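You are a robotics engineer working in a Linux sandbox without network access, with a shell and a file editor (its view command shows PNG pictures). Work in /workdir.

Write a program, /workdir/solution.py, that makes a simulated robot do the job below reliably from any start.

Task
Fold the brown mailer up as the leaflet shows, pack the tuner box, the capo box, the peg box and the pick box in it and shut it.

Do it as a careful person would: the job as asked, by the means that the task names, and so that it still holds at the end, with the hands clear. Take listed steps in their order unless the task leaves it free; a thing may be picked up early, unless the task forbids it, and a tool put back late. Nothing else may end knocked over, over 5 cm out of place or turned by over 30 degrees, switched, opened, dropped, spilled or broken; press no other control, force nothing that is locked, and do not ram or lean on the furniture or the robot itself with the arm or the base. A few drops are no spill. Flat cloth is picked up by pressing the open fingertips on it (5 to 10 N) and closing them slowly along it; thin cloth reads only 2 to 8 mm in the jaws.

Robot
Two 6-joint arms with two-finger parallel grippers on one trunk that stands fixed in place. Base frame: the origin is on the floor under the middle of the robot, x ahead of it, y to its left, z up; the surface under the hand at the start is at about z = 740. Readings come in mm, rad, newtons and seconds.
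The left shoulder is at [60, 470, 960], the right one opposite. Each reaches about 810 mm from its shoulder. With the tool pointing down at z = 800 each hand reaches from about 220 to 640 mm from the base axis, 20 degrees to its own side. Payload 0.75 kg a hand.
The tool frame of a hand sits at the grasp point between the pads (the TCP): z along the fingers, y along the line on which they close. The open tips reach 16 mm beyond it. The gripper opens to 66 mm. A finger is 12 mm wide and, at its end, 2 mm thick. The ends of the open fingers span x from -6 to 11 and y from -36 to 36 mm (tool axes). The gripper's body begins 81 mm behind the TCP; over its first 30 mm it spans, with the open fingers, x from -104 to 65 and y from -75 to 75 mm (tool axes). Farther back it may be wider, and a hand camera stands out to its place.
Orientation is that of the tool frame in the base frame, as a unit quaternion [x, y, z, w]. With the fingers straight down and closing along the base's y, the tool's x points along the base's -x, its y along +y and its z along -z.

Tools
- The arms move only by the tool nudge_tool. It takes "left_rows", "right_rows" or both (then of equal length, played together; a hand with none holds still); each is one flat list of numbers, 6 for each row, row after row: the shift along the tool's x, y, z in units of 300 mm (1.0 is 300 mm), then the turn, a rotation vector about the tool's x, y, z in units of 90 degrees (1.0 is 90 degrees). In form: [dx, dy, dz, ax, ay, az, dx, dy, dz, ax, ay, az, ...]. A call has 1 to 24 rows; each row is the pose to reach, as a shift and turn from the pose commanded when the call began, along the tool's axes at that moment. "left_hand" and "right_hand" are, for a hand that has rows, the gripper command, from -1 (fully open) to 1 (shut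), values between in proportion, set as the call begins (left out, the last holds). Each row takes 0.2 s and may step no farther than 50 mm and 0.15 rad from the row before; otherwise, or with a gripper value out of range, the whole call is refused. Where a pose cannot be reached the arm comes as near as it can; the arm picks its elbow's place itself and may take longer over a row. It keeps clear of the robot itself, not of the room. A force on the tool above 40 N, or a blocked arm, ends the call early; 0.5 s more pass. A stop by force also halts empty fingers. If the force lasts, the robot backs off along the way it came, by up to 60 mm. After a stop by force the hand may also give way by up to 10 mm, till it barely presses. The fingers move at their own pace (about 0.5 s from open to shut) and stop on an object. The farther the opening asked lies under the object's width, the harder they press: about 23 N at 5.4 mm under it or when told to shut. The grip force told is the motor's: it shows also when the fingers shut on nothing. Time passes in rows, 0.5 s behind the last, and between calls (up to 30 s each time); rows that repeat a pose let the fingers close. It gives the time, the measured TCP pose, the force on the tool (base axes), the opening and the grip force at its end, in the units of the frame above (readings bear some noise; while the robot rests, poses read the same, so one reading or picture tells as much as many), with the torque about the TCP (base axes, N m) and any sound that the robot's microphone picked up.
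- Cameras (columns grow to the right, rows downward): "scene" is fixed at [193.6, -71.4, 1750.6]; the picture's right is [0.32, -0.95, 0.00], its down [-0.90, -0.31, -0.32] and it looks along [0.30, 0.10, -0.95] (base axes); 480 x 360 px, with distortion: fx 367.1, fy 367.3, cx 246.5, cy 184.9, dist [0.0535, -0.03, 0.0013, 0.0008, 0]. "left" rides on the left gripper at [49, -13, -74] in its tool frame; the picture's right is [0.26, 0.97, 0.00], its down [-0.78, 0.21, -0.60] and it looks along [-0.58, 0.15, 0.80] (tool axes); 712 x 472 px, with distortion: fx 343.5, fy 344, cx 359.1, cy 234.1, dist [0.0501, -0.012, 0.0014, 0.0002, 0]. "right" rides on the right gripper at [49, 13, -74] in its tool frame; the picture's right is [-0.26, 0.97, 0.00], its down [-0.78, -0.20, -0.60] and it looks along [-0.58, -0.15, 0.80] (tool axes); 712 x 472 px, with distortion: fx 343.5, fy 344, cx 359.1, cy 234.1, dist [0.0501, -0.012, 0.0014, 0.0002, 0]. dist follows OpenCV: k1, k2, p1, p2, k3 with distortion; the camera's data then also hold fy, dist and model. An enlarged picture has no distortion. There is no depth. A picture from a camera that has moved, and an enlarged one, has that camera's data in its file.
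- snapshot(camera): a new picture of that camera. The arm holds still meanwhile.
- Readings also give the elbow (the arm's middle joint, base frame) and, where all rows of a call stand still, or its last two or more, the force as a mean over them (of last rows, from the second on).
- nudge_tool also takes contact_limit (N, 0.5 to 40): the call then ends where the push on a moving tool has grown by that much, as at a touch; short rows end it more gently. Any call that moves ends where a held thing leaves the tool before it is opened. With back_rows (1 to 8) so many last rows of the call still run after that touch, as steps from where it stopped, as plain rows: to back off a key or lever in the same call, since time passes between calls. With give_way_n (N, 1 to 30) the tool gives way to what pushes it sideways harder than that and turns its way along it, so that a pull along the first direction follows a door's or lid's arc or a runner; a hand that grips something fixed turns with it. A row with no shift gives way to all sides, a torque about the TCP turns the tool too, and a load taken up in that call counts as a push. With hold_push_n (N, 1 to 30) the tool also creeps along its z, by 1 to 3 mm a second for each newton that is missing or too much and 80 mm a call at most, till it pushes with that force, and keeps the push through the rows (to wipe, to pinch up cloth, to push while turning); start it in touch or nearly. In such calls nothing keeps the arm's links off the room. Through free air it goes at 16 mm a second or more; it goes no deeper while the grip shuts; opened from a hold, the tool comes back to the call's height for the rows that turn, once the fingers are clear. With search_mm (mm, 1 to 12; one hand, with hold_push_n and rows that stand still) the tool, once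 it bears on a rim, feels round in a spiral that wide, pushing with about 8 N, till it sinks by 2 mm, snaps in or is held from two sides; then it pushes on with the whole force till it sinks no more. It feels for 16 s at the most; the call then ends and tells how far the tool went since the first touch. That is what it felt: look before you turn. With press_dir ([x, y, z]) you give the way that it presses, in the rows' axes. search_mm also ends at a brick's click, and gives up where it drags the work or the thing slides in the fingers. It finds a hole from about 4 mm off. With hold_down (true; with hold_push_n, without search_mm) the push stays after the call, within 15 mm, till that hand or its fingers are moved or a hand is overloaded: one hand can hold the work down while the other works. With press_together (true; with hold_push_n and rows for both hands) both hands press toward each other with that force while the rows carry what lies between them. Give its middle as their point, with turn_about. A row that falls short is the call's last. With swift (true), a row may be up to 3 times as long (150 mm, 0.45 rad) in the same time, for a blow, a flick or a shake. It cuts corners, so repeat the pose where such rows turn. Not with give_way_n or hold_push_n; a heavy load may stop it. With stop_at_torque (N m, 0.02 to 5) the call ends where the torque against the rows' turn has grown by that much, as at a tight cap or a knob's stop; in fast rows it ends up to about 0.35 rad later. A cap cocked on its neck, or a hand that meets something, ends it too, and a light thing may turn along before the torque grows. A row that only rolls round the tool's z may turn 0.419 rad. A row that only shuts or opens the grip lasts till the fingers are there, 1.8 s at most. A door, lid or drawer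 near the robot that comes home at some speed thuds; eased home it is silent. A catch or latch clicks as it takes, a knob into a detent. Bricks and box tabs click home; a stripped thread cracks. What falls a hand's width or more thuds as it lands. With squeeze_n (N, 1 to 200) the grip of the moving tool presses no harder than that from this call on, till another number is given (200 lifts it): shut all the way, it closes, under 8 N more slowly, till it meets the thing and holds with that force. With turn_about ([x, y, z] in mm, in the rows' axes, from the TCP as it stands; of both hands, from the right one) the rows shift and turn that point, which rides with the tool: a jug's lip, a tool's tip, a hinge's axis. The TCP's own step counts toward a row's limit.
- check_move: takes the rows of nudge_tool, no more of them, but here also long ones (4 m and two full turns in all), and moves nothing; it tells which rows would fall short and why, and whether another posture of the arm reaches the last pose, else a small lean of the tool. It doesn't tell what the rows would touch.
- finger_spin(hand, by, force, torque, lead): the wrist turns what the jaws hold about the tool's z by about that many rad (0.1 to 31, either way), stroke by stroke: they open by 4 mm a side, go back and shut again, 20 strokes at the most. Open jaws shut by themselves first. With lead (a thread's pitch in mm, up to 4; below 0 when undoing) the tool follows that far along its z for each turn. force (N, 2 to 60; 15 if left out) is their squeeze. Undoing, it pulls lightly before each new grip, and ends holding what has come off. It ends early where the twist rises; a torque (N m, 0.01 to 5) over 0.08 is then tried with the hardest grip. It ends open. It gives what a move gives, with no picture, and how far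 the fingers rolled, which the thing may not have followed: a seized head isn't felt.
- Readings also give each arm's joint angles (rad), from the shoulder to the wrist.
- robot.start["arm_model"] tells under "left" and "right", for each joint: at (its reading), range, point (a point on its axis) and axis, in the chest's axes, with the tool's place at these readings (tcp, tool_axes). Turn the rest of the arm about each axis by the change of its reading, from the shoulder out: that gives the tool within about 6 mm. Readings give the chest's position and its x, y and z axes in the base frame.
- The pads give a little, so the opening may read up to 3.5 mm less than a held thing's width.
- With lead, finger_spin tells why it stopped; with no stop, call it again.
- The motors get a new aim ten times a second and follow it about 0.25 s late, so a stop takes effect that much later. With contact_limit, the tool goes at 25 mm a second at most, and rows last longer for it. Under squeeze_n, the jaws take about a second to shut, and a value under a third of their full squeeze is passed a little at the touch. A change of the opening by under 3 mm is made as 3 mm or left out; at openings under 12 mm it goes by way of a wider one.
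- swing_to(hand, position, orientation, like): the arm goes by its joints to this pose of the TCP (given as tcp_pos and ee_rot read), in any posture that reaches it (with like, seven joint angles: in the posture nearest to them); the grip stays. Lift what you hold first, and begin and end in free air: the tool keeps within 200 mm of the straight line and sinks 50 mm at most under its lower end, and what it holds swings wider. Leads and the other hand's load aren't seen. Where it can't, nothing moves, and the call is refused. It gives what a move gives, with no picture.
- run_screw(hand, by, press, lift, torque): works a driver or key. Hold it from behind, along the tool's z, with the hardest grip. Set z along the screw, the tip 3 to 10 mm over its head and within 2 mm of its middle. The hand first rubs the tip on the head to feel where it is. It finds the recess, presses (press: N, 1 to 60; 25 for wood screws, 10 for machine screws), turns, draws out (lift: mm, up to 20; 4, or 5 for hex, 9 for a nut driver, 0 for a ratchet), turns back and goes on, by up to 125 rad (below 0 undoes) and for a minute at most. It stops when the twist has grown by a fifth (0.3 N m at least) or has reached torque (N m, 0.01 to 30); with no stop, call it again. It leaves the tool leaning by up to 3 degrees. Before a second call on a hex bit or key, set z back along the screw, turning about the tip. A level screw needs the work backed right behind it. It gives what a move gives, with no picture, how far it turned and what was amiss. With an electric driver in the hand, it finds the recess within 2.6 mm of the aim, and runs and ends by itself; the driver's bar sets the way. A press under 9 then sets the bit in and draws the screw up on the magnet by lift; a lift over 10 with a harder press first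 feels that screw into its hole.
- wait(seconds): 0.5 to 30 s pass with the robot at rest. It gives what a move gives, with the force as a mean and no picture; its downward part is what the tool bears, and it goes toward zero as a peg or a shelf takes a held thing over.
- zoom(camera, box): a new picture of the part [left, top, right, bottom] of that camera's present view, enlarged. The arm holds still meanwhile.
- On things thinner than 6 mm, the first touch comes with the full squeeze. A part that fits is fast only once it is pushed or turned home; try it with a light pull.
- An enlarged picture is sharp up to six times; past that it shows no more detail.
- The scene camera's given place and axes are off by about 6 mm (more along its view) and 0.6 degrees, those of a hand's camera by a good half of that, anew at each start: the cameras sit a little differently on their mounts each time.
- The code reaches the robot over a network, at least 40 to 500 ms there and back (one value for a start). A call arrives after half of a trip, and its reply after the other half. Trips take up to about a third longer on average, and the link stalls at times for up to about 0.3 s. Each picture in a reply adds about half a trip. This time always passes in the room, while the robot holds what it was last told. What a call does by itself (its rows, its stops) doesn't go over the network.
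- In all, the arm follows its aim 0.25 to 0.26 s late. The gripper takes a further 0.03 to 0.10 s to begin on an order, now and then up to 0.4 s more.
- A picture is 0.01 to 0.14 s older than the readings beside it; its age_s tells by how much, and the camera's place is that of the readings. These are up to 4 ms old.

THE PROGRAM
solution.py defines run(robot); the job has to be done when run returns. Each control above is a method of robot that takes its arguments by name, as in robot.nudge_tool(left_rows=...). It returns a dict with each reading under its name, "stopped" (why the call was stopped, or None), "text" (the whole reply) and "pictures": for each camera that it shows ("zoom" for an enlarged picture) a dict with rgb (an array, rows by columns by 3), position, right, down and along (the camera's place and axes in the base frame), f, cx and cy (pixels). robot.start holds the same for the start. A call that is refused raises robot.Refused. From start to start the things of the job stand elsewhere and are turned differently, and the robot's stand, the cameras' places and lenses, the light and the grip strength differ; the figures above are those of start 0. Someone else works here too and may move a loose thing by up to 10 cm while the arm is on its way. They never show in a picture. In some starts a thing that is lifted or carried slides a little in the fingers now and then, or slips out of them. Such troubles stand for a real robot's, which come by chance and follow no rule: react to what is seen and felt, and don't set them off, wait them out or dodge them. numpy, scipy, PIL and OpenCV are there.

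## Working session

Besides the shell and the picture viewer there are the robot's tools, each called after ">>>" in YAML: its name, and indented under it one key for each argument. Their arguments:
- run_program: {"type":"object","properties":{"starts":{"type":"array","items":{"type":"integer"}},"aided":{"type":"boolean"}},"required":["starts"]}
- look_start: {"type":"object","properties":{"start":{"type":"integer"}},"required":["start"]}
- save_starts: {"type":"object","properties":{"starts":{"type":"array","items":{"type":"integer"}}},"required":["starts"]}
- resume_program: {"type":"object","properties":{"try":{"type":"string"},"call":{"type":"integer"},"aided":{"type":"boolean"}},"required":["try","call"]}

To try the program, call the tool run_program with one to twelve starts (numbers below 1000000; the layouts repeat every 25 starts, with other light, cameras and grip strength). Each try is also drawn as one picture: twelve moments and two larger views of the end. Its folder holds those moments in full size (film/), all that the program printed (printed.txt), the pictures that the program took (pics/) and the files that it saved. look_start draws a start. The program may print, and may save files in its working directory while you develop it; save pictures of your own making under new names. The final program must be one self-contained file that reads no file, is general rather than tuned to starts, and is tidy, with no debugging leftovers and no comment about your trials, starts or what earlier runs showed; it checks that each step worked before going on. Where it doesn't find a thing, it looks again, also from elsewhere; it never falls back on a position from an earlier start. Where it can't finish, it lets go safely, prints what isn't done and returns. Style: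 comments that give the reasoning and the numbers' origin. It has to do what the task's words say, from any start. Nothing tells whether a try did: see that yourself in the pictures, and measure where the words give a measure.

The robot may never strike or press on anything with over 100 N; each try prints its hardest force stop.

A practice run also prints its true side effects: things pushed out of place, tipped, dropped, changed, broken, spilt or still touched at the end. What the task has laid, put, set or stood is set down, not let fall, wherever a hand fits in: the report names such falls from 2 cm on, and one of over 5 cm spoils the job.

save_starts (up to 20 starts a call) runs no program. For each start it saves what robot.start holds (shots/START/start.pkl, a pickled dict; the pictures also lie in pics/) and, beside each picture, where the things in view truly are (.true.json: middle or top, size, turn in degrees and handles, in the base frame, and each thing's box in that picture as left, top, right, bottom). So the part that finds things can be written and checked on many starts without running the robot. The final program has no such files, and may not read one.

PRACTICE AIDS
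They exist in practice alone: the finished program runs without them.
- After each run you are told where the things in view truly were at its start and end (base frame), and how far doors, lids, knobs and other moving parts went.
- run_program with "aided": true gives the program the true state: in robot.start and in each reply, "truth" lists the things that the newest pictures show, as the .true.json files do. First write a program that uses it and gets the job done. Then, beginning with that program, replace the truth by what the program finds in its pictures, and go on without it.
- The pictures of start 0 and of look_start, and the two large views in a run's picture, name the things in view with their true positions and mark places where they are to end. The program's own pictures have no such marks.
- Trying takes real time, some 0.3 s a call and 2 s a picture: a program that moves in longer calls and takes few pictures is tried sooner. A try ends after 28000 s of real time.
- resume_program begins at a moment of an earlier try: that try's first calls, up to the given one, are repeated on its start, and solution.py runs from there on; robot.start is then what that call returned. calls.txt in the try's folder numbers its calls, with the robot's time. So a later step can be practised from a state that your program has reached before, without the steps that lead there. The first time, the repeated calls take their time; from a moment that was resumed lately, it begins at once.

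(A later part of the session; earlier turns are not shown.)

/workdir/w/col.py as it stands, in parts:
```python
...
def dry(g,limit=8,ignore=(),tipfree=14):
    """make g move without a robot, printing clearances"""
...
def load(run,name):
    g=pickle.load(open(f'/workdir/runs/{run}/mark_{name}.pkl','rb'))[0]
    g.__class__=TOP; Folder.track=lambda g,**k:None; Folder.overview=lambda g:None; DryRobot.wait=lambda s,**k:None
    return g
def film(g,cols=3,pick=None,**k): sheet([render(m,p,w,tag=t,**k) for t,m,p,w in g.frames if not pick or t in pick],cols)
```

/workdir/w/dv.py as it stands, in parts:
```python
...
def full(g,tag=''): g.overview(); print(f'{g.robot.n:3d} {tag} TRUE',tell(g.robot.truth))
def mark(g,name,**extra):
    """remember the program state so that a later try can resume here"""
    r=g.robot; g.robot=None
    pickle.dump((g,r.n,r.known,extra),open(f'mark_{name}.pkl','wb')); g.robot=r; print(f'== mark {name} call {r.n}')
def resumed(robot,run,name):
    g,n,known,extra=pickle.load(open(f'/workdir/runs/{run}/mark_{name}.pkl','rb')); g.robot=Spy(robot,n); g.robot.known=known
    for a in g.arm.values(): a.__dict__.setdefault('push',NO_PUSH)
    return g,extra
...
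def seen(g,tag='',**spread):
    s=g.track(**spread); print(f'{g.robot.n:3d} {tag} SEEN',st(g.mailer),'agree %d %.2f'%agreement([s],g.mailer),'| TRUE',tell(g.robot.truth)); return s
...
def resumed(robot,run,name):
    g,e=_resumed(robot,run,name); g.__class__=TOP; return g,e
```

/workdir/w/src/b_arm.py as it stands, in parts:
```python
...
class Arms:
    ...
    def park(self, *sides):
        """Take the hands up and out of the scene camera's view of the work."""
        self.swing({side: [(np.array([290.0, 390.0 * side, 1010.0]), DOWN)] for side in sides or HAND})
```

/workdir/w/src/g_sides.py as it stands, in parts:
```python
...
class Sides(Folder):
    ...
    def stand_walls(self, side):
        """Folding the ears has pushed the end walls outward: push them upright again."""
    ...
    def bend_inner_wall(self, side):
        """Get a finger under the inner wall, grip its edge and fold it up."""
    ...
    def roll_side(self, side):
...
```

```bash
cd /workdir/w; cat src/g_sides.py dv.py col.py t1.py
```

```text
from f_fold import *
# --------------------------------------------------------------------------
# The ears and the rolled side walls.
# --------------------------------------------------------------------------
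PIN = np.array([-14.0, 28.0, 0.0])
ALONG = -3.0


def spot(panel, flat, **angles):
    """Where a point of the flat blank gets to at these fold angles, in the mailer's axes."""
    R, t = Mailer(angles).placed()[panel]
    return R @ flat + t - TABLE * UP


def side_folds(outer, rolled, tag='L'):
    top = rolled * (0.2 + rolled / 600)
    return {'outer' + tag: outer, 'top' + tag: top, 'inner' + tag: rolled - top}


def on_inner_wall(outer, rolled, r, depth=-CARD / 2):
    """A point on the outside of the left inner wall, r from its crease, and the way a finger pushes there."""
    flat, folds = np.array([ALONG, INNER_V + r, depth]), side_folds(outer, rolled)
    at = spot('innerL', flat, **folds)
    return at, spot('innerL', flat + UP, **folds) - at


class Sides(Folder):

    def pin(self, side):
        """Hold the mailer down on its floor, from above and clear of all walls."""
        R = leaning(17, 6, -V)
        way = [self.at(side, PIN + by, R, push=-f * UP)
               for by, f in (([-6, 40, 130], 0), (15 * UP, 0), (CARD * UP, 0), (CARD * UP, 9))]
        self.swing({side: way}, jaws={side: SHUT})
        self.move({side: way[1:]}, step=14)

    def unpin(self, side):
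        now, out = self.arm[side].aim(), self.mailer.axes() @ [-6, 40 * side, 130]
        self.move({side: [moved(now, by) for by in (0, 12 * UP, out)]}, step=20)

    def ear_way(self, side, wall):
        """The way in to an ear, its sweep, and the way out."""
        ear = wall + 'earL'
        if wall == 'front':
            u, jaws, leans = -WALL_U - 27, U, ((0, 47, -3), (150, 45, -5))
        else:
            u, jaws, leans = WALL_U + 30, -V, ((0, 45, -25), (60, 48, 10), (110, 42, 33), (150, 38, 38))
        angles, outs, backs = np.array(leans).T

        def pose(angle, gap=3, push=0):
            flat = np.array([u, EAR_V + 38, -CARD / 2 - gap])
            folds = {wall: self.mailer[wall], ear: angle}
            at = spot(ear, flat, **folds)
            R = leaning(np.interp(angle, angles, outs), np.interp(angle, angles, backs), jaws)
            return self.at(side, at, R, push=push * (spot(ear, flat + UP, **folds) - at))

        back = [pose(a) for a in (130, 110, 85, 60)]
        return ([withdrawn(pose(0, 25), 70), pose(0, 25)], [pose(a, push=1.5) for a in np.linspace(0, 150, 9)],
                back + [withdrawn(back[-1], 70)])

    def fold_ears(self, side):
        ways = {wall: self.ear_way(side, wall) for wall in ('front', 'back')}
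        self.swing({side: [pose for way in ways.values() for part in way for pose in part]}, jaws={side: SHUT})
        for wall, (way_in, sweep, way_out) in ways.items():
            self.move({side: way_in}, step=16, turn=0.1)
            self.note(side, 'at ear')
            self.move({side: sweep}, step=8)
            self.note(side, 'ear')
            self.robot.wait(seconds=1.5)
            self.mailer[wall + 'ear' + TAG[side]] = 84
            self.mailer[wall] = 68
            self.move({side: way_out}, step=14)

    def stand_walls(self, side):
        """Folding the ears has pushed the end walls outward: push them upright again."""
        ways = {}
        for wall, sign, R, v, gaps in (('back', 1, leaning(45, -25, -V), 78, (42, 2)), ('front', -1, leaning(47, -3, U), 76, (34, 8))):
            far, near = (self.at(side, (sign * (WALL_U + CARD / 2 + gap), v, 40), R, push=-f * sign * U) for gap, f in zip(gaps, (0, 2)))
            ways[wall] = [withdrawn(far, 120), far, near, far, withdrawn(far, 120)]
        self.swing({side: ways['back'] + ways['front']}, jaws={side: SHUT})
        for wall, way in ways.items():
            self.move({side: way[:2]}, step=16, turn=0.1)
            self.note(side, 'behind wall')
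            self.mailer[wall] = 90
            self.move({side: way[2:3]}, step=6)
            self.note(side, 'stood')
            self.mailer[wall] = 84
            self.move({side: way[3:]}, step=16)

    def crease_inner_wall(self, side, times=2):
        """Pinch the flat inner wall between its crease and its edge and tilt it, so that it stays ajar."""
        r, press = EDGE_V - INNER_V, -13 * UP

        def pose(tilt, width, push=press, z=0):
            return self.pinch_pose(side, np.array([ALONG, INNER_V - 5, CARD + z]), V, tilt, width, push, -1, 9)

        wide = r + 9
        way = [pose(-2.5, wide, NO_PUSH, z) for z in (80, 9, 0)] + [pose(-2.5, wide)]
        self.swing({side: way}, jaws={side: wide})
        self.move({side: way[1:]}, step=10)
        self.note(side, 'down')
        for _ in range(times):
            self.grip({side: r - 12}, squeeze_n=8.5)
            self.grip({side: r - 12})
            self.note(side, 'pinched')
            width = self.arm[side].width
            self.move({side: [pose(t, width, press - 3 * V) for t in (8, 18, 28)]}, turn=0.05)
            self.note(side, 'up')
            self.move({side: [pose(t, wide) for t in (12, -2.5)]}, jaws={side: wide})
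            self.note(side, 'level')
        self.move({side: [pose(-2.5, wide, NO_PUSH, z) for z in (0, 60)]}, step=15, jaws={side: OPEN})
        self.mailer.update(side_folds(0, 10, TAG[side]))

    def bend_inner_wall(self, side):
        """Get a finger under the inner wall, grip its edge and fold it up."""
        width, lean = 26, 47
        lower, R = finger(width + 2, 1), leaning(lean, 0, V)
        plant = [self.at(side, (ALONG, EDGE_V + v, z), R, lower, -f * UP) for v, z, f in ((20, 60, 0), (7, 9, 0), (7, 1.5, 0), (7, 1.5, 2))]

        def held(outer, rolled, push=NO_PUSH, short=0):
            return self.at(side, on_inner_wall(outer, rolled, 45 + short, 0)[0], leaning(np.clip(90 - outer - rolled, 4, lean), 0, V), push=push)

        folds = ((10, 45), (12, 60), (12, 75), (12, 90))
        self.swing({side: plant + [held(*f) for f in folds]}, jaws={side: width})
        self.move({side: plant[1:]})
        self.note(side, 'planted', lower)
        over, pinned = self.mailer.axes() @ V * side, self.arm[-side].aim()
        self.move({-side: [moved(pinned, by * over, pinned.push + f * over) for by, f in ((0, 5), (16, 5), (15, 0))]}, step=4)
        self.note(-side, 'dragged')
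        self.mailer['x'] += 16 * over[0]
        self.mailer['y'] += 16 * over[1]
        self.mailer.update(side_folds(6, 18, TAG[side]))
        self.move({side: [moved(plant[-1], 3 * UP, 2 * UP - over), self.at(side, on_inner_wall(6, 18, 43)[0], R, lower, UP - V)]}, step=6)
        self.note(side, 'under', lower)
        self.mailer.update(side_folds(8, 28, TAG[side]))
        self.grip({side: SHUT}, squeeze_n=200)
        self.note(side, 'gripped')
        for f in folds:
            self.mailer.update(side_folds(*f, TAG[side]))
            self.move({side: [held(*f, -3 * V - UP)]}, step=6)
            self.note(side, 'bent')
        self.robot.wait(seconds=3)
        self.mailer.update(side_folds(8, 55, TAG[side]))
        self.move({side: [held(10, 75), held(8, 58)]})
        self.grip({side: 30})
        self.move({side: [held(8, 58, short=50)]}, step=15)
        self.note(side, 'let go')

    def roll_side(self, side):
        def pose(outer, rolled, r, lean, width, push):
            at, normal = on_inner_wall(outer, rolled, r)
            self.mailer.update(side_folds(outer, rolled, TAG[side]))
            return self.at(side, at, leaning(lean, 9, -V), finger(width + 2, 1), push * normal)

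        upper, R = finger(56 + 2, 1), leaning(12, 7, -V)
        behind = [self.at(side, (ALONG, 212, z), R, upper) for z in (120, 36)]
        self.swing({side: behind + [self.at(side, (ALONG, 90, 12), leaning(-4, 9, -V))]}, jaws={side: 56})
        self.move({side: behind[1:]}, step=14)
        self.note(side, 'behind', upper)
        for outer, rolled, lean in ((15, 58, 14), (35, 60, 16), (55, 62, 18), (72, 64, 20), (83, 70, 16), (86, 84, 10)):
            self.move({side: [pose(outer, rolled, 38, lean, 56, 2.5)]}, step=8)
            self.note(side, 'roll', upper)
        self.unpin(-side)
        self.park(-side)
        for outer, rolled, r, lean, gap in ((87, 102, 39, 6, 11), (88, 115, 41, 2, 5), (89, 130, 43, -2, 2), (89, 145, 44, -3, 2), (89, 160, 45, -3, 2)):
            width = OUTER_V + CARD / 2 + gap - on_inner_wall(90, rolled, r)[0][1] - 2
            self.move({side: [pose(outer, rolled, r, lean, width, 3)]}, step=5, jaws={side: width}, squeeze_n=200)
            self.note(side, 'pinch', finger(width + 2, 1))
            if self.tip_at(side)[2] > self.mailer.local(self.arm[side].aim().p)[2] - 16 + 8:
                raise Trouble('jam')
        self.mailer.update(side_folds(90, 180, TAG[side]))
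        R = leaning(-3, 9, -V)
        self.move({side: [self.at(side, (ALONG, 90, 12), R)]}, step=4, jaws={side: SHUT})
        self.grip({side: SHUT})
        self.note(side, 'shut')
        self.grip({side: 40})
        self.note(side, 'opened')
        self.move({side: [self.at(side, (-15, 90, 100), leaning(0, 9, -V))]}, step=14)
        self.note(side, 'off')
"""development harness"""
import sys,os,pickle,time
sys.path.insert(0,'/workdir/w/src')
import glob,importlib
_last=sorted(os.path.basename(f)[:-3] for f in glob.glob('/workdir/w/src/?_*.py'))[-1]
globals().update({k:v for k,v in vars(importlib.import_module(_last)).items() if not k.startswith('__')})
np.set_printoptions(precision=1,suppress=True,linewidth=200)
SH={'front wall':'front','back wall':'back','lid':'lid','tuck flap':'flap','lid flap':'flap'}
for s,t in (('left','L'),('right','R')):
    SH.update({s+' outer wall':'outer'+t,s+' wall top':'top'+t,s+' inner wall':'inner'+t,s+' front ear':'frontear'+t,s+' back ear':'backear'+t,s+' lid wing':'wing'+t})
def angles(T): return {SH.get(t['name'][13:],t['name'][13:]):t['now'] for t in T or [] if 'now' in t}
def true_pose(T):
    m=[t for t in T or [] if t['name']=='brown mailer']
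    if not m: return None
    m=m[0]; yaw=(m['yaw']+180)%180-90
    return dict(x=m['centre'][0],y=m['centre'][1],yaw=yaw,z=m['centre'][2],tilt=m['tilt'])
ONLY=[]
def short(k): return k.replace('backear','bE').replace('frontear','fE').replace('inner','in').replace('outer','out')
def tell(T):
    p=true_pose(T)
    return ' '.join(f'{short(k)}={v:.0f}' for k,v in sorted(angles(T).items()) if abs(v)>0.9 and (not ONLY or k in ONLY))+(f" @{p['x']:.0f},{p['y']:.0f},{p['yaw']:.0f}"+(f" z{p['z']:.0f} tilt{p['tilt']}" if p['tilt'] or p['z']>742 else '') if p else '')
class Spy:
    """wraps the robot: counts calls, keeps the last truth"""
    def __init__(s,r,n=0): s.r=r; s.start=r.start; s.Refused=r.Refused; s.n=n; s.truth=r.start.get('truth'); s.t=r.start.get('t',0); s.known={}; s.log=[]
    def __getattr__(s,k):
        if k.startswith('__'): raise AttributeError(k)
        f=getattr(s.r,k)
        def call(**kw):
            r=f(**kw); s.n+=1; s.t=r.get('t',s.t)
            if r.get('truth'): s.truth=r['truth']; s.known.update(angles(s.truth))
            if r.get('stopped'): print('  !! call',s.n,'STOP',r['stopped'])
            odd=[l for l in r["text"].split("\n") if not l.startswith(("stops so far","stopped in",'t:','left_','right_','chest','scene','zoom','left:','right:','left joints','right joints'))]
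            if odd and k not in('snapshot','zoom'): print('  !! call',s.n,' | '.join(odd)[:200])
            return r
        return call
def show(g,side,m,tag='',tip=(2.5,0,16.)):
    a=g.arm[side]; p,R=a.pose(); P,S,_=a.aim(); tip=np.array(tip)*[1,side,1]; A=m.axes()
    print(f"{g.robot.n:3d} {tag} {a.name[0]} tip",m.local(p+R@tip),'lag',A.T@(P+S@tip-p-R@tip),'F',np.round(A.T@a.force),'w',a.width,'sq',getattr(a,'squeeze',0),tell(g.robot.truth))
def full(g,tag=''): g.overview(); print(f'{g.robot.n:3d} {tag} TRUE',tell(g.robot.truth))
def mark(g,name,**extra):
    """remember the program state so that a later try can resume here"""
    r=g.robot; g.robot=None
    pickle.dump((g,r.n,r.known,extra),open(f'mark_{name}.pkl','wb')); g.robot=r; print(f'== mark {name} call {r.n}')
def resumed(robot,run,name):
    g,n,known,extra=pickle.load(open(f'/workdir/runs/{run}/mark_{name}.pkl','rb')); g.robot=Spy(robot,n); g.robot.known=known
    for a in g.arm.values(): a.__dict__.setdefault('push',NO_PUSH)
    return g,extra
def drawn(sight,m,scale=1,wire=False):
    im=cv2.resize(sight.camera['rgb'],None,fx=scale,fy=scale,interpolation=cv2.INTER_CUBIC)[:,:,::-1].copy()
    b=Border(m,sight.camera); px,f,v=b.match(sight,3); good=f&(np.linalg.norm(px-b.pixels,axis=1)<1.5)
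    for p,g_,v_ in zip(b.pixels,good,v):
        if abs(p).max()<5000: cv2.circle(im,tuple(int(x) for x in ((p+.5)*scale-.5)*8),8,(0,255,0) if g_ else (0,0,255) if v_ else (255,128,0),-1,cv2.LINE_AA,3)
    return im
def sheet(ims,cols,name='/workdir/w/a.png'):
    H=max(i.shape[0] for i in ims);W=max(i.shape[1] for i in ims); o=[]
    for i in ims: z=np.zeros((H,W,3),np.uint8); z[:i.shape[0],:i.shape[1]]=i; o.append(z)
    while len(o)%cols: o.append(np.zeros((H,W,3),np.uint8))
    cv2.imwrite(name,np.vstack([np.hstack(o[r:r+cols]) for r in range(0,len(o),cols)]))
def arr(c): return dict(c,**{k:np.array(c[k],float) for k in('position','right','down','along')})
def st(m): return ' '.join(f'{k}={v:.1f}' if k in POSE else f'{k}={v:.0f}' for k,v in m.items() if k in POSE or abs(v)>1)
def seen(g,tag='',**spread):
    s=g.track(**spread); print(f'{g.robot.n:3d} {tag} SEEN',st(g.mailer),'agree %d %.2f'%agreement([s],g.mailer),'| TRUE',tell(g.robot.truth)); return s
def keep(g,name,s=None,m=None):
    s=s or g.mailer_view(); pickle.dump((s.camera,m or g.mailer,g.robot.truth),open(f'pic_{name}.pkl','wb')); return s
def verbose(): Folder.note=lambda g,side,tag='',tip=TIP: show(g,side,g.mailer,tag,tip)
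verbose()

SHOTS=[]
def tipshot(g,side,tip=TIP,half=60,cam=None,tag=''):
    a=g.arm[side]; p,R=a.pose(); c=g.arm[cam or side]
    camera=c.camera(g.robot.r.start['pictures'].get(c.name) or g.hand_view(c.side).camera)
    x,y=project(camera,p+R@(tip*[1,side,1]))
    im=g.robot.zoom(camera=c.name,box=[int(x-half),int(y-half*.66),int(x+half),int(y+half*.66)])['pictures']['zoom']['rgb']
    im=cv2.resize((255*(im/255.)**.7).astype(np.uint8)[:,:,::-1],(480,318),interpolation=cv2.INTER_AREA)
    cv2.putText(im,f'{g.robot.n} {tag}',(3,14),0,0.5,(0,0,255),1); SHOTS.append(im); sheet(SHOTS,3)

def watch(g,side,eye,target,roll=0):
    """put a hand's camera at eye (mailer axes), looking at target"""
    a=g.arm[side]; E=g.mailer.point(eye); T=g.mailer.point(target); al=unit(T-E); r=unit(np.cross(al,UP)); view=np.column_stack([r,np.cross(al,r),al])@rot_z(roll)
    R=view@a.mount[1].T; return Pose(E-R@a.mount[0],R)
def peek(g,side,at,half=60,tag=''):
    c=g.arm[side]; S=g.robot.r.start['pictures']
    if c.name not in S: S[c.name]=g.hand_view(side).camera
    x,y=project(c.camera(S[c.name]),g.mailer.point(at))
    im=g.robot.zoom(camera=c.name,box=[int(x-half),int(y-half*.66),int(x+half),int(y+half*.66)])['pictures']['zoom']['rgb']
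    im=cv2.resize((255*(im/255.)**.7).astype(np.uint8)[:,:,::-1],(480,318),interpolation=cv2.INTER_AREA)
    cv2.putText(im,f'{g.robot.n} {tag}',(3,14),0,0.5,(0,0,255),1); SHOTS.append(im); sheet(SHOTS,3)
TOP=[c for c in list(globals().values()) if isinstance(c,type) and issubclass(c,Folder)][-1]
_resumed=resumed
def resumed(robot,run,name):
    g,e=_resumed(robot,run,name); g.__class__=TOP; return g,e
"""dev only: clearances between hands, card, table and deck"""
from dv import *
from scipy.spatial import ConvexHull
import itertools
def box(x,y,z): return np.array(list(itertools.product(x,y,z)),float)
def hand_parts(w,side=1):
    P={}
    for s,n in ((1,'f+'),(-1,'f-')):
        pts=[]
        for back,yi,yo,x0,x1 in ((0,0,2.5,-4,9),(55,4.8,28,-22,27),(72,6.3,32,-28,32),(90,8,34,-28,32)):
            pts+=[(x,s*(w/2+y),16-back) for x in (x0,x1) for y in (yi,yo)]
        P[n]=np.array(pts)
    P['bar']=box((-24,24),(-77,77),(-106,-76))
    P['cam']=box((20,66),(-13*side-16,-13*side+16),(-100,-66))
    P['dummy']=np.vstack([box((-104,-55),(-24,24),(-150,-95)),box((-25,),(-24,24),(-160,-120))])
    P['motor']=box((-32,32),(-38,38),(-225,-106))
    return P
def dense(v,step=5):
    h=ConvexHull(v); out=[]
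    for a,b,c in v[h.simplices]:
        n=int(max(np.linalg.norm(a-b),np.linalg.norm(a-c),np.linalg.norm(b-c))/step)+1
        i,j=np.mgrid[:n+1,:n+1].reshape(2,-1); k=i+j<=n
        out.append(a+np.outer(i[k]/n,b-a)+np.outer(j[k]/n,c-a))
    return np.unique(np.round(np.vstack(out),1),axis=0)
_c={}
def parts(w,side):
    key=(round(w),side)
    if key not in _c: _c[key]={n:(v,np.unique(np.round(ConvexHull(v).equations,5),axis=0),dense(v,7)) for n,v in hand_parts(key[0],side).items()}
    return _c[key]
def panel_points():
    out={}
    for n,(_,_,_,o) in PANELS.items():
        o=np.array(o,np.float32); lo,hi=o.min(0),o.max(0)
        G=[p for p in np.mgrid[lo[0]:hi[0]:4.,lo[1]:hi[1]:4.].reshape(2,-1).T if cv2.pointPolygonTest(o,tuple(map(float,p)),False)>0]
        for a,b in zip(o,np.roll(o,-1,0)): G+=list(np.linspace(a,b,int(np.linalg.norm(a-b)/2)+2))
        G=np.array(G); out[n]=np.c_[G,np.zeros(len(G))]
    return out
PP=panel_points()
def sdf(eq,pts): return (pts@eq[:,:3].T+eq[:,3]).max(1)
def clear(m,poses,widths,g=None,limit=12,tipfree=0):
    """list of (gap, hand part, thing) under limit"""
    out=[]; pl=m.placed() if m is not None else {}
    for side,pose in poses.items():
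        p,R=pose[:2]; t=TAG[side]
        for n,(v,eq,d) in parts(widths[side],side).items():
            W=d@R.T+p; far=d[:,2]<16-tipfree
            for pn,(Rp,tp) in pl.items():
                loc=(PP[pn]@Rp.T+tp-p)@R
                if tipfree and n[0]=='f': loc=loc[loc[:,2]<16-tipfree]
                if len(loc): out.append((sdf(eq,loc).min()-1.5,t+n,pn))
            out.append((W[far,2].min()-TABLE,t+n,'table'))
            out.append((np.maximum(W[:,0]-176,W[:,2]-834).min(),t+n,'deck'))
            if side==LEFT and RIGHT in poses:
                p2,R2=poses[RIGHT][:2]
                for n2,(v2,eq2,d2) in parts(widths[RIGHT],RIGHT).items(): out.append((sdf(eq2,(W-p2)@R2).min(),t+n,'R'+n2))
        if g is not None:
            q=g.arm[side].joints_for(pose)
            if q is None: out.append((-99,t,'REACH'))
            elif abs(q[4])<0.3: out.append((0,t,'wrist-singular'))
            elif q[2]<0.45: out.append((0,t,'stretched'))
    return sorted(o for o in out if o[0]<limit)
def fmt(c,n=7): return ' '.join(f'{a}/{b}:{d:.0f}' for d,a,b in c[:n])
def faces(m,poses,widths):
    F=[]
    for pn,(R,t) in m.placed().items():
        o=np.array(PANELS[pn][3]); F.append((np.c_[o,np.zeros(len(o))]@R.T+t,(90,140,190)))
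    for side,pose in poses.items():
        p,R=pose[:2]
        for n,(v,eq,d) in parts(widths[side],side).items():
            W=v@R.T+p
            for s in ConvexHull(v).simplices: F.append((W[s],(200,120,90) if side==LEFT else (110,190,110)))
    F.append((np.array([[176,-300,834],[176,300,834],[120,300,834],[120,-300,834.]]),(120,120,120)))
    return F
def render(m,poses,widths,az=-60,el=30,scale=.9,size=(420,340),tag=''):
    d=-np.array([cos(el)*cos(az),cos(el)*sin(az),sin(el)]); r=unit(np.cross(d,UP)); dn=np.cross(d,r); c=m.point([20,0,70])
    W,H=size; im=np.full((H,W,3),235,np.uint8); zb=np.full((H,W),1e9); yy,xx=np.mgrid[:H,:W]
    for P,col in faces(m,poses,widths):
        q=np.c_[(P-c)@r*scale+W/2,(P-c)@dn*scale+H/2,(P-c)@d]
        n=np.sum(np.cross(q,np.roll(q,-1,0)),0)
        if abs(n[2])<1e-3: continue
        k=np.zeros((H,W),np.uint8); cv2.fillPoly(k,[np.round(q[:,:2]*8).astype(np.int32)],1,8,3)
        e=np.zeros((H,W),np.uint8)
        if len(P)>3: cv2.polylines(e,[np.round(q[:,:2]*8).astype(np.int32)],True,1,1,8,3)
        z=np.clip(q[0,2]-(n[0]*(xx-q[0,0])+n[1]*(yy-q[0,1]))/n[2],q[:,2].min(),q[:,2].max()); k=((k|e)>0)&(z<zb)
        N=unit(np.sum(np.cross(P,np.roll(P,-1,0)),0)); sh=.55+.45*abs(N@unit([.3,.5,.8]))
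        im[k]=np.array(col)*sh; im[k&(e>0)]=30; zb[k]=z[k]
    cv2.putText(im,tag,(3,14),0,.5,(0,0,255),1); return im
def wire(im,camera,pose,w,side,scale=1):
    p,R=pose[:2]
    for n,(v,eq,d) in parts(w,side).items():
        px=(project(camera,v@R.T+p)*scale).astype(np.int32); cv2.polylines(im,[cv2.convexHull(px)],True,(0,255,0),1)
    return im

class DryRobot:
    n=0; truth=None; known={}
def dry(g,limit=8,ignore=(),tipfree=14):
    """make g move without a robot, printing clearances"""
    g.robot=DryRobot(); g.ignore=set(ignore); g.frames=[]
    def play(self,paths,jaws=None,**o):
        for s,w in (jaws or {}).items(): self.arm[s].width=w
        n=max(map(len,paths.values())); worst={}; q4=9
        for k in sorted(set(range(0,n,2))|{n-1}):
            for s,p in paths.items(): self.arm[s].q=self.arm[s].wanted=p[min(k,len(p)-1)][0]; self.arm[s].push=p[-1][1]
            for d,a,b in clear(self.mailer,{s:self.arm[s].pose() for s in HAND},{s:self.arm[s].width for s in HAND},None,limit,tipfree):
                if b not in self.ignore and d<worst.get((a,b),(99,))[0]: worst[a,b]=(d,k)
        jump=max(np.abs(np.diff([q for q,_ in p],axis=0)).max() if len(p)>1 else 0 for p in paths.values())
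        q4=min(abs(q[4]) for p in paths.values() for q,_ in p); q2=min(q[2] for p in paths.values() for q,_ in p)
        w=sorted((d,k,a,b) for (a,b),(d,k) in worst.items())
        import inspect; f=[f for f in inspect.stack() if f.function not in('play','move','swing','grip','tilt','park','tj')][0]
        print(f'{f.function}:{f.lineno} n={n}',' '.join(f'{a}/{b}:{d:.0f}@{k}' for d,k,a,b in w[:6]),('JUMP%.2f'%jump if jump>.25 else ''),('q4=%.2f'%q4 if q4<.3 else ''),('q2=%.2f'%q2 if q2<.55 else ''))
    Arms.play=play
    for a in g.arm.values(): a.in_step=True
    Folder.note=lambda g,side,tag='',tip=TIP: g.frames.append((tag,Mailer(g.mailer),{s:g.arm[s].pose() for s in HAND},{s:g.arm[s].width for s in HAND}))
    return g
def load(run,name):
    g=pickle.load(open(f'/workdir/runs/{run}/mark_{name}.pkl','rb'))[0]
    g.__class__=TOP; Folder.track=lambda g,**k:None; Folder.overview=lambda g:None; DryRobot.wait=lambda s,**k:None
    return g
def film(g,cols=3,pick=None,**k): sheet([render(m,p,w,tag=t,**k) for t,m,p,w in g.frames if not pick or t in pick],cols)
from col import *
g=dry(load('042_start12','ears'),ignore=('floor','table'),tipfree=12,limit=9); g.mailer.update(front=66,back=68,lid=0,frontearL=80,frontearR=80,backearL=80,backearR=80)
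g.pin(RIGHT); g.stand_walls(LEFT); g.crease_inner_wall(LEFT,1); g.bend_inner_wall(LEFT); g.roll_side(LEFT); g.park(LEFT)
```

View /workdir/start0/pics/000_scene.png

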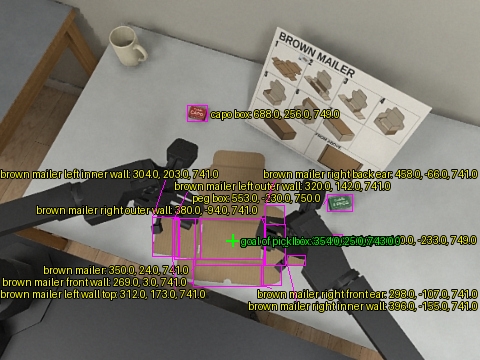

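```bash
cd /workdir; ls runs | tail -8; ls runs/043_start12 runs/043_start12/film; cat runs/043_start12/printed.txt | cut -c1-220
```

```text
036_start1
037_start1
038_start1
039_start12
040_start12
041_start12
042_start12
043_start12
runs/043_start12:
calls.txt
film
film.png
mark_creased.pkl
mark_left.pkl
pics
printed.txt
solution.py

runs/043_start12/film:
00_359s.png
01_380s.png
02_402s.png
03_450s.png
04_475s.png
05_501s.png
06_517s.png
07_548s.png
08_575s.png
09_638s.png
10_654s.png
11_654s.png
169 down l tip [ -4.6 185.1   2.8] lag [ 1.6 -0.5 -1.2] F [-2.  3. 20.] w 63.0 sq 0.1 back=68 bEL=74 bER=76 front=66 fEL=78 fER=79 @365,-2,-1
171 pinched l tip [ -4.8 183.8   2.4] lag [ 1.8  0.8 -0.9] F [ 0. -0. 22.] w 60.1 sq 7.0 back=68 bEL=74 bER=76 front=66 fEL=78 fER=79 @365,-2,-1
172 up l tip [ -4.9 177.9  16.4] lag [1.9 1.5 1.2] F [-0.  8. 21.] w 55.0 sq 6.8 back=68 bEL=74 bER=76 front=67 fEL=81 fER=79 inL=26 topL=3 @365,-2,-1
173 level l tip [ -5.  185.5   2.5] lag [ 2.  -0.9 -0.9] F [ 1. -1. 19.] w 63.0 sq 0.0 back=68 bEL=74 bER=76 front=67 fEL=78 fER=79 inL=7 @365,-2,-1
175 pinched l tip [ -5.  186.2   2.4] lag [ 2.  -1.6 -0.8] F [-2.  1. 18.] w 60.6 sq 7.3 back=68 bEL=74 bER=76 front=67 fEL=78 fER=79 inL=7 @365,-2,-1
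176 up l tip [ -4.9 179.1  16.1] lag [1.9 0.5 1.6] F [-2. 12. 18.] w 53.1 sq 7.6 back=68 bEL=74 bER=76 front=67 fEL=79 fER=79 inL=32 @365,-2,-1
177 level l tip [ -4.7 186.9   2.3] lag [ 1.7 -2.2 -0.7] F [ 0.  1. 22.] w 62.2 sq 0.1 back=68 bEL=74 bER=76 front=67 fEL=78 fER=79 inL=11 topL=-1 @365,-2,-1
179  TRUE back=68 bEL=74 bER=76 front=67 fEL=78 inL=11 @365,-2,-1
== mark creased call 179
181 planted l tip [ -4.5 218.8   1.8] lag [ 1.5 -0.5 -0.3] F [-5.  4. 10.] w 64.4 sq 0.0 back=68 bEL=74 bER=76 front=67 fEL=78 inL=11 @366,-2,-1
182 dragged r tip [-15.8 -13.6   3.2] lag [ 1.8 -1.4 -0.2] F [-0.  0. 10.] w 0.0 sq 16.3 back=68 bEL=74 bER=76 front=67 fEL=78 inL=11 @366,13,-1
183 under l tip [ -4.2 203.3   5.8] lag [ 1.2  3.  -1.3] F [ 1. -0. -2.] w 65.9 sq 0.0 back=68 bEL=74 bER=76 front=67 fEL=78 inL=12 outL=1 @366,13,-1
184 lift l tip [ -3.5 196.7  23.3] lag [ 0.5  3.  -0.8] F [ 1. -0. -4.] w 65.9 sq 0.0 back=68 bEL=74 bER=76 front=67 fEL=78 inL=16 outL=7 topL=4 @366,13,-1
185 lift l tip [ -4.6 184.9  48.8] lag [ 1.6  3.5 -2.2] F [-1.  1. -1.] w 65.9 sq 0.1 back=68 bEL=74 bER=76 front=67 fEL=78 inL=20 outL=18 topL=7 @366,13,-1
186 lift l tip [ -4.3 161.1  74.7] lag [ 1.3  3.2 -0.5] F [ 2. -0. -1.] w 65.9 sq 0.1 back=68 bEL=74 bER=76 front=67 fEL=78 inL=24 outL=36 topL=9 @366,13,-1
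187 lift l tip [ -6.9 136.3  90.3] lag [3.9 0.2 1.6] F [-3.  2. -3.] w 65.9 sq 0.0 back=68 bEL=74 bER=76 front=67 fEL=78 inL=22 outL=54 topL=8 @366,13,-1
188 lift l tip [ -7.3 106.4  98.2] lag [4.3 1.1 1.3] F [-1.  2.  0.] w 65.9 sq 0.1 back=68 bEL=82 bER=76 front=67 fEL=82 inL=21 outL=74 topL=7 @366,13,-1
189 let go l tip [ -2.9 250.   99. ] lag [-0.1  0.   1. ] F [ 1.  0. -2.] w 65.9 sq 0.0 back=68 bEL=74 bER=76 front=67 fEL=78 inL=13 outL=35 topL=1 @366,13,-1
191 behind l tip [ -3.4 214.7  42.1] lag [ 0.4  0.3 -0.1] F [-0. -1. -2.] w 56.3 sq 0.0 back=68 bEL=74 bER=76 front=67 fEL=78 inL=13 outL=35 topL=1 @366,12,-1
192 roll l tip [ -4.4 158.8  74.4] lag [ 1.4  6.1 -3.1] F [-2.  2.  0.] w 56.1 sq 0.0 back=68 bEL=74 bER=76 front=67 fEL=78 inL=16 outL=52 topL=4 @366,12,-1
193 roll l tip [ -6.4 120.8  94.4] lag [ 3.4  6.6 -1.7] F [0. 1. 0.] w 56.1 sq 0.1 back=68 bEL=80 bER=76 front=67 fEL=79 inL=18 outL=68 topL=5 @366,12,-1
194 roll l tip [-7.1 84.5 95.9] lag [4.1 4.4 0.6] F [1. 0. 0.] w 56.1 sq 0.1 back=68 bEL=89 bER=76 front=67 fEL=89 inL=19 outL=89 topL=6 @366,12,-1
195 roll l tip [-7.2 59.9 84.5] lag [4.2 0.5 3.5] F [-1.  2.  1.] w 56.0 sq 0.2 back=68 bEL=110 bER=76 front=67 fEL=109 inL=31 outL=98 topL=16 @366,12,-1
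196 roll l tip [-7.  54.2 76.1] lag [4.  0.2 2.3] F [-4.  5.  3.] w 56.4 sq 0.4 back=68 bEL=110 bER=76 front=67 fEL=110 inL=33 outL=97 topL=30 @366,12,-1
197 roll l tip [-6.8 51.5 66.9] lag [ 3.8 -0.3  2.1] F [-0. -1.  2.] w 56.4 sq 0.3 back=68 bEL=111 bER=76 front=67 fEL=111 inL=39 outL=97 topL=40 @366,12,-1
201 pinch l tip [-5.1 51.6 54.7] lag [ 2.1 -1.9  1.4] F [-1. -0.  4.] w 53.3 sq 0.1 back=68 bEL=110 bER=76 front=67 fEL=110 inL=57 outL=96 topL=47 @367,12,-1
202 pinch l tip [-3.  50.4 49.8] lag [ 0.  -0.5 -3.7] F [-2.  1.  9.] w 48.3 sq 0.0 back=69 bEL=111 bER=76 front=67 fEL=110 inL=66 outL=97 topL=42 @368,14,-1
203 pinch l tip [-1.4 51.5 47. ] lag [ -1.6   2.  -12.1] F [-2. -1. 15.] w 41.4 sq 0.8 back=68 bEL=111 bER=76 front=68 fEL=110 inL=75 outL=97 topL=36 @368,16,-1
204 pinch l tip [-1.5 56.5 45.7] lag [ -1.5   4.  -20.3] F [-9.  8. 25.] w 38.4 sq 9.1 back=69 bEL=109 bER=76 front=68 fEL=108 inL=90 outL=97 topL=25 @368,16,-2
  !! call 205 STOP stopped in row 3 (left hand): the force on the tool passed its limit at 50 N (the readings are from after the stop); the commanded pose is now the measured one
205 pinch l tip [-0.9 64.  44.5] lag [ 0. -0.  0.] F [-4.  5.  2.] w 46.3 sq 0.1 back=69 bEL=91 bER=76 front=68 fEL=91 inL=85 outL=89 topL=35 @368,16,-2
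  !! call 206 STOP stopped in row 9 (left hand): the force on the tool passed its limit at 44 N (the readings are from after the stop); the commanded pose is now the measured one
207 shut l tip [ 0.7 74.7 44.7] lag [-0.4  0.1 -0.3] F [-2.  4.  2.] w 27.9 sq 20.9 back=69 bEL=94 bER=76 front=68 fEL=94 inL=108 outL=91 topL=24 @369,7,-2
208 opened l tip [ 0.7 74.3 45. ] lag [-0.4  0.5 -0.7] F [-1.  2.  2.] w 28.1 sq 12.9 back=70 bEL=93 bER=76 front=69 fEL=93 inL=108 outL=91 topL=24 @369,6,-2
209 off l tip [-19.2  90.2  94.7] lag [-0.8 -0.2  5.3] F [ 1.  0. -3.] w 25.1 sq 4.1 back=70 bEL=89 bER=76 front=69 fEL=89 inL=105 outL=89 topL=26 @349,30,-1 z772 tilt12
  !! call 210 STOP stopped in row 5 (left hand): the held thing left the tool; the commanded pose is now the measured one
211  SEEN x=372.8 y=16.7 yaw=0.6 front=65 back=67 frontearL=81 backearL=72 frontearR=97 backearR=94 outerL=90 topL=90 innerL=90 agree 315 0.23 | TRUE back=69 bEL=74 front=69 fEL=78 fER=79 inL=62 outL=56 topL=20 @301,42,0
212  TRUE back=69 bEL=74 front=69 fEL=78 fER=79 inL=62 outL=56 topL=20 @301,42,0 z793 tilt69
== mark left call 212
```

```bash
cd /workdir/w; cat > t1.py <<'E'
from col import *
g=dry(load('043_start12','creased'),ignore=('floor','table'),tipfree=12,limit=9); g.mailer.update(front=66,back=68,lid=0,frontearL=80,frontearR=80,backearL=80,backearR=80)
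g.stand_walls(LEFT); g.bend_inner_wall(LEFT); g.roll_side(LEFT); g.park(LEFT)
film(g,3,pick=('behind wall','stood','planted','bent'),az=120,el=25)
E
python t1.py
```

```text
stand_walls:80 n=27 Lf+/wingL:7@4  q4=0.01 
stand_walls:82 n=9 Lf+/wingL:-3@8 Lf-/wingL:-1@8 Lbar/wingL:2@8 Lbar/flap:4@8 Lbar/lid:7@8 Lf+/lid:8@8   
stand_walls:85 n=7 Lf-/backearL:-5@6 Lf-/back:-5@6 Lf+/back:-3@6 Lf+/wingL:-3@6 Lf+/lid:-2@6 Lf-/wingL:-0@6   
stand_walls:88 n=11 Lf-/wingL:-0@0 Lf+/wingL:1@0 Lf-/back:3@0 Lf-/backearL:3@0 Lf+/backearL:3@0 Lf+/back:3@0   
stand_walls:82 n=23 Lf+/front:-1@22 Lf+/frontearL:-0@22   
stand_walls:85 n=5 Lf+/front:-5@4 Lf+/frontearL:-5@4 Rf+/front:3@0 Rf-/front:6@0 Rf+/frontearR:8@0 Lf-/front:9@4   
stand_walls:88 n=10 Lf+/front:1@0 Lf+/frontearL:2@0 Rf+/front:8@0 Rf+/frontearR:9@0   
bend_inner_wall:124 n=26 Rf+/front:8@0 Rf+/frontearR:9@0  q4=0.03 
bend_inner_wall:125 n=8 Rf+/front:8@0 Rf+/frontearR:9@0   
bend_inner_wall:128 n=6    
bend_inner_wall:133 n=5 Lf+/innerL:6@2 Lf-/innerL:8@0 Rf+/frontearR:8@0   
bend_inner_wall:136 n=3 Lf+/innerL:-3@0 Lf-/innerL:2@0 Rf+/frontearR:8@0   
bend_inner_wall:140 n=4 Lf-/innerL:1@0 Rf+/frontearR:8@0   
bend_inner_wall:140 n=5 Rf+/frontearR:8@0   
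bend_inner_wall:140 n=4 Rf+/frontearR:8@0   
bend_inner_wall:140 n=3 Rf+/frontearR:8@0   
bend_inner_wall:144 n=7 Rf+/frontearR:8@0   
bend_inner_wall:145 n=3 Rf+/frontearR:8@0   
bend_inner_wall:146 n=4 Rf+/frontearR:8@0   
roll_side:157 n=30 Rf+/frontearR:8@0   
roll_side:158 n=7 Rf+/frontearR:8@0   
roll_side:161 n=7 Lf+/innerL:-2@6 Rf+/frontearR:8@0   
roll_side:161 n=4 Lf+/innerL:-3@3 Rf+/frontearR:8@0   
roll_side:161 n=4 Lf+/innerL:4@3 Rf+/frontearR:8@0   
roll_side:161 n=4 Rf+/frontearR:8@0   
roll_side:161 n=3 Rf+/frontearR:8@0   
roll_side:161 n=2 Rf+/frontearR:8@0   
unpin:39 n=10 Rf+/frontearR:8@0   
roll_side:164 n=29    
roll_side:167 n=3    
roll_side:167 n=3 Lf-/outerL:5@2 Lf-/topL:5@2   
roll_side:167 n=3 Lf-/frontearL:0@2 Lf-/outerL:2@2 Lf-/topL:2@2 Lf-/innerL:7@2   
roll_side:167 n=3 Lf-/frontearL:-5@0 Lf-/outerL:-1@0 Lf-/topL:-1@0 Lf-/backearL:3@2 Lf-/innerL:5@0   
roll_side:167 n=2 Lf-/frontearL:-6@0 Lf-/outerL:-1@0 Lf-/topL:-1@0 Lf-/backearL:2@1 Lf+/innerL:5@1 Lf-/innerL:6@0   
roll_side:173 n=3 Lf-/frontearL:-9@2 Lf-/outerL:-8@0 Lf-/topL:-8@0 Lf+/innerL:-3@2 Lf-/innerL:-2@0 Lf-/backearL:0@2   
roll_side:174 n=3 Lf-/frontearL:-9@0 Lf-/outerL:-4@0 Lf-/topL:-3@0 Lf+/innerL:-3@0 Lf-/backearL:0@0 Lf+/topL:1@0   
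roll_side:176 n=3    
roll_side:178 n=7    
<module>:3 n=29    
```

View /workdir/w/a.png

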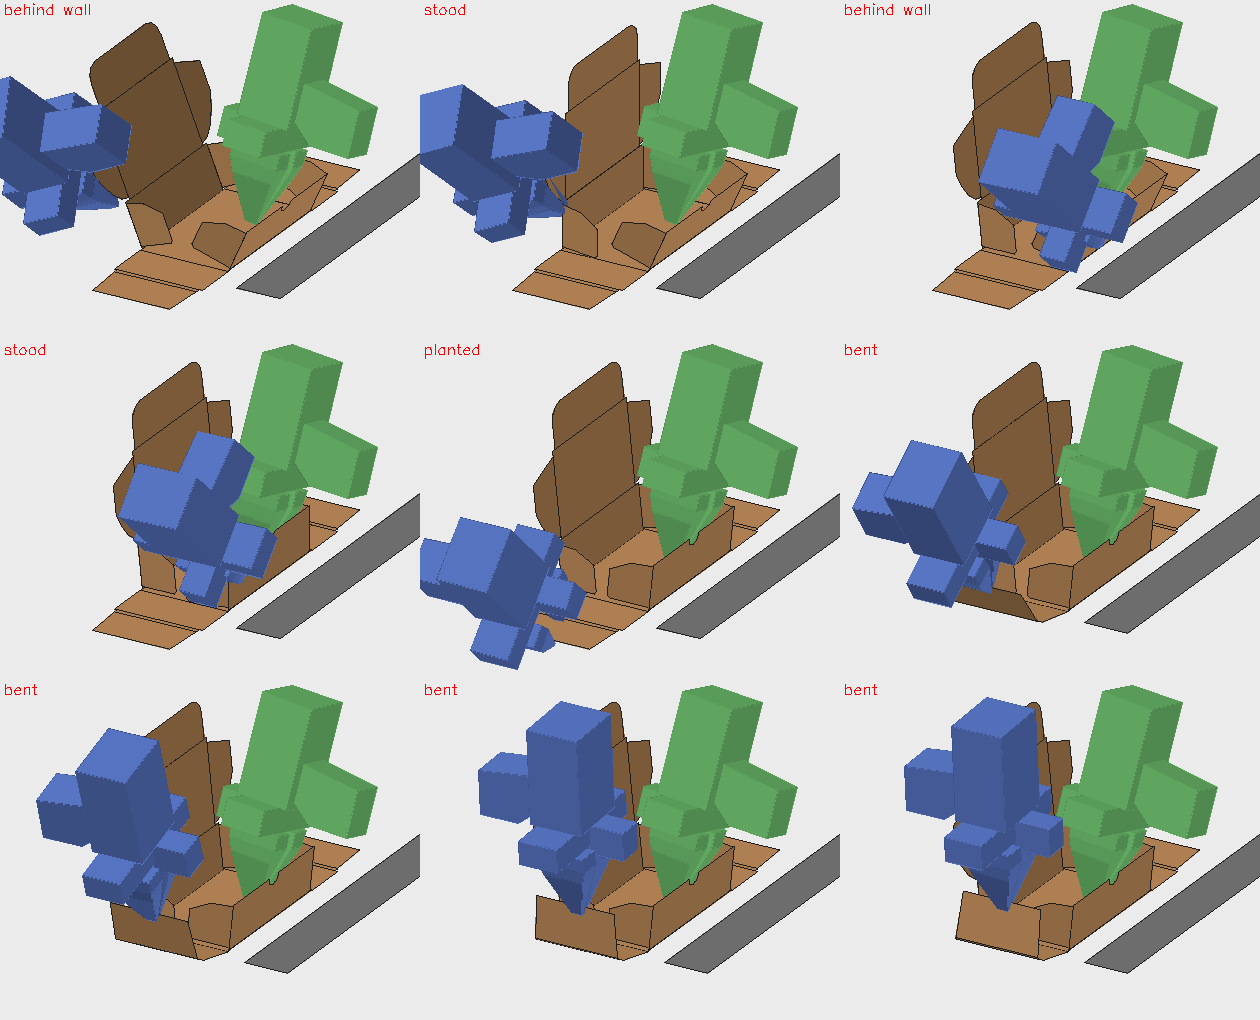

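```bash
cd /workdir/w; sed -i "s/78, (42, 2))/78, (47, 2))/; s/76, (34, 8))/76, (38, 8))/" src/g_sides.py; cat > ../solution.py <<'E'
import sys
sys.path.insert(0,'/workdir/w')
from col import *
def run(robot):
    g,_=resumed(robot,'043_start12','creased')
    g.stand_walls(LEFT); full(g); mark(g,'stood')
    g.bend_inner_wall(LEFT); full(g); mark(g,'bent'); g.roll_side(LEFT); g.park(); seen(g); full(g); mark(g,'left')
E
```

```text
(no output)
```

>>> resume_program:
  try: "runs/043_start12"
  call: 179
  aided: true

```text
start 12: the program crashed; ended at 681 s after 39 calls; force stops 0; side effects: starter box left roll is still touched; starter box left inner is still touched; picture: runs/044_start12/film.png
truly, at the start (base frame, mm): brown mailer middle [364.0, 46.0, 741.0], turned -64.0 degrees; tuner box middle [396.0, 298.0, 750.0], turned -52.0 degrees; brown mailer inside top [368.0, 48.0, 743.0], turned -64.0 degrees; capo box middle [679.0, 251.0, 749.0], turned -105.0 degrees; peg box middle [641.0, -289.0, 750.0], turned -62.0 degrees; pick box middle [402.0, -353.0, 749.0], turned -76.0 degrees; brown mailer right front ear middle [339.0, -92.0, 741.0], turned to -0.0 degrees (shut 90.0, open 0.0); brown mailer right inner wall middle [444.0, -120.0, 741.0], turned to 0.0 degrees (shut 90.0, open 0.0); brown mailer right wall top middle [431.0, -92.0, 741.0], turned to 0.0 degrees (shut 90.0, open 0.0); brown mailer right outer wall middle [417.0, -64.0, 741.0], turned to -0.0 degrees (shut 90.0, open 0.0); brown mailer right back ear middle [488.0, -21.0, 741.0], turned to 0.0 degrees (shut 90.0, open 0.0); brown mailer left outer wall middle [311.0, 156.0, 741.0], turned to -0.0 degrees (shut 90.0, open 0.0); brown mailer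 left wall top middle [297.0, 185.0, 741.0], turned to 0.0 degrees (shut 90.0, open 0.0); brown mailer front wall middle [289.0, 10.0, 741.0], turned to 0.0 degrees (shut 90.0, open 0.0); brown mailer left back ear middle [389.0, 185.0, 741.0], turned to 0.0 degrees (shut 90.0, open 0.0); brown mailer left front ear middle [240.0, 114.0, 741.0], turned to -0.0 degrees (shut 90.0, open 0.0)
truly, at the end (base frame, mm): brown mailer middle [369.0, 1.0, 741.0], turned -90.0 degrees; tuner box middle [397.0, 297.0, 750.0], turned -53.0 degrees; brown mailer inside top [373.0, 1.0, 743.0], turned -90.0 degrees; capo box middle [679.0, 251.0, 749.0], turned -105.0 degrees; peg box middle [641.0, -289.0, 750.0], turned -62.0 degrees; pick box middle [402.0, -353.0, 749.0], turned -76.0 degrees; brown mailer left inner wall middle [370.0, 88.0, 801.0], turned to 102.4 degrees (shut 90.0, open 0.0); brown mailer left wall top middle [370.0, 116.0, 798.0], turned to 9.2 degrees (shut 90.0, open 0.0); brown mailer left outer wall middle [370.0, 105.0, 768.0], turned to 68.2 degrees (shut 90.0, open 0.0); brown mailer left front ear middle [331.0, 88.0, 774.0], turned to 95.7 degrees (shut 90.0, open 0.0); brown mailer left back ear middle [408.0, 93.0, 773.0], turned to 83.1 degrees (shut 90.0, open 0.0); brown mailer left lid wing middle [449.0, 103.0, 851.0], turned to 1.3 degrees (shut 90.0, open 0.0); brown mailer front wall middle [306.0, 1.0, 769.0], turned to 74.8 degrees (shut 90.0, open 0.0); brown mailer back wall middle [431.0, 0.0, 769.0], turned to 77.6 degrees (shut 90.0, open 0.0); brown mailer lid middle [449.0, 0.0, 850.0], turned to -0.3 degrees (shut 90.0, open 0.0); brown mailer tuck flap middle [466.0, 0.0, 927.0], turned to 0.0 degrees (shut 90.0, open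 0.0)
truly, parts that move: brown mailer right front ear turns from 90 (shut) to 0 (open) degrees: -0 at the start, -0 to 79 on the way, 79 at the end; brown mailer right inner wall turns from 90 (shut) to 0 (open) degrees: 0 at the start, -0.1 to 0 on the way, -0.1 at the end; brown mailer right wall top turns from 90 (shut) to 0 (open) degrees: 0 at the start, 0 to 0.4 on the way, 0.3 at the end; brown mailer right outer wall turns from 90 (shut) to 0 (open) degrees: -0 at the start, -0 to 0.3 on the way, 0.3 at the end; brown mailer right back ear turns from 90 (shut) to 0 (open) degrees: 0 at the start, 0 to 76.2 on the way, 75.9 at the end; brown mailer left outer wall turns from 90 (shut) to 0 (open) degrees: -0 at the start, -0.2 to 68.4 on the way, 68.2 at the end; brown mailer left wall top turns from 90 (shut) to 0 (open) degrees: 0 at the start, -1 to 14.8 on the way, 9.2 at the end; brown mailer front wall turns from 90 (shut) to 0 (open) degrees: 0 at the start, 0 to 92.4 on the way, 74.8 at the end
 topL=14 wingL=1 @366,14,-1
199 bent l tip [ -3.5 148.5  60.3] lag [ 0.5 -3.9  1.7] F [-4. 10.  0.] w 2.7 sq 21.2 back=84 bEL=74 bER=76 front=77 fEL=78 inL=59 outL=17 topL=14 wingL=1 @367,11,-2
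203 let go l tip [ -2.6 195.   98.6] lag [-0.4 -0.6  0.5] F [ 2. -1. -2.] w 30.1 sq 0.1 back=84 bER=76 front=77 fEL=78 inL=32 outL=6 topL=1 wingL=1 @366,12,-1
204  TRUE back=84 bER=76 front=77 fEL=78 inL=32 outL=6 topL=1 wingL=1 @366,12,-1
== mark bent call 204
207 behind l tip [ -3.7 212.6  35.5] lag [ 0.7 -0.6  0.5] F [ 2. -1. -1.] w 56.1 sq 0.0 back=84 bEL=74 bER=76 front=77 fEL=78 inL=32 outL=5 topL=1 @366,12,-1
208 roll l tip [ -3.4 161.6  58.8] lag [ 0.4  5.  -3.1] F [ 1. -1. -0.] w 55.9 sq 0.1 back=84 bEL=74 bER=76 front=77 fEL=78 inL=70 outL=4 topL=10 wingL=1 @366,12,-1
209 roll l tip [ -3.7 137.7  79.1] lag [ 0.7  4.5 -1.6] F [ 1. -0. -1.] w 55.9 sq 0.1 back=84 bEL=74 bER=76 front=77 fEL=78 inL=70 outL=23 topL=11 wingL=1 @366,12,-1
210 roll l tip [ -4.9 109.8  88.7] lag [1.9 2.2 0.5] F [ 1.  1. -1.] w 55.9 sq 0.0 back=82 bEL=76 bER=76 front=77 fEL=78 inL=73 outL=41 topL=11 wingL=1 @366,12,-1
211 roll l tip [-5.2 82.8 87.8] lag [2.2 1.6 2. ] F [ 1.  1. -0.] w 56.0 sq 0.0 back=79 bEL=80 bER=76 front=77 fEL=78 inL=78 outL=56 topL=11 wingL=1 @366,12,-1
212 roll l tip [-5.2 65.9 80.9] lag [ 2.2 -0.6  2.2] F [-2.  5.  0.] w 56.0 sq 0.1 back=78 bEL=82 bER=76 front=75 fEL=82 inL=83 outL=66 topL=11 wingL=1 @366,12,-1
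213 roll l tip [-5.  59.9 70.6] lag [ 2.  -2.5  2. ] F [-3.  3.  0.] w 56.0 sq 0.1 back=78 bEL=83 bER=76 front=75 fEL=82 inL=94 outL=68 topL=10 wingL=1 @366,12,-1
217 pinch l tip [-2.6 53.2 65.7] lag [-0.4  0.6 -6.4] F [-0. -0. 12.] w 52.9 sq 0.0 back=78 bEL=82 bER=76 front=75 fEL=86 inL=103 outL=64 topL=9 wingL=1 @368,2,-1
218 pinch l tip [ 1. 52. 64.] lag [ -4.    0.5 -15.2] F [-5.  8. 18.] w 48.2 sq 2.3 back=78 bEL=83 bER=76 front=75 fEL=96 inL=102 outL=68 topL=9 wingL=1 @369,1,0
Traceback (most recent call last):
  File "solution.py", line 7, in run
    g.bend_inner_wall(LEFT); full(g); mark(g,'bent'); g.roll_side(LEFT); g.park(); seen(g); full(g); mark(g,'left')
                                                      ~~~~~~~~~~~^^^^^^
  File "/workdir/w/src/g_sides.py", line 170, in roll_side
    raise Trouble('jam')
a_geom.Trouble: jam
```

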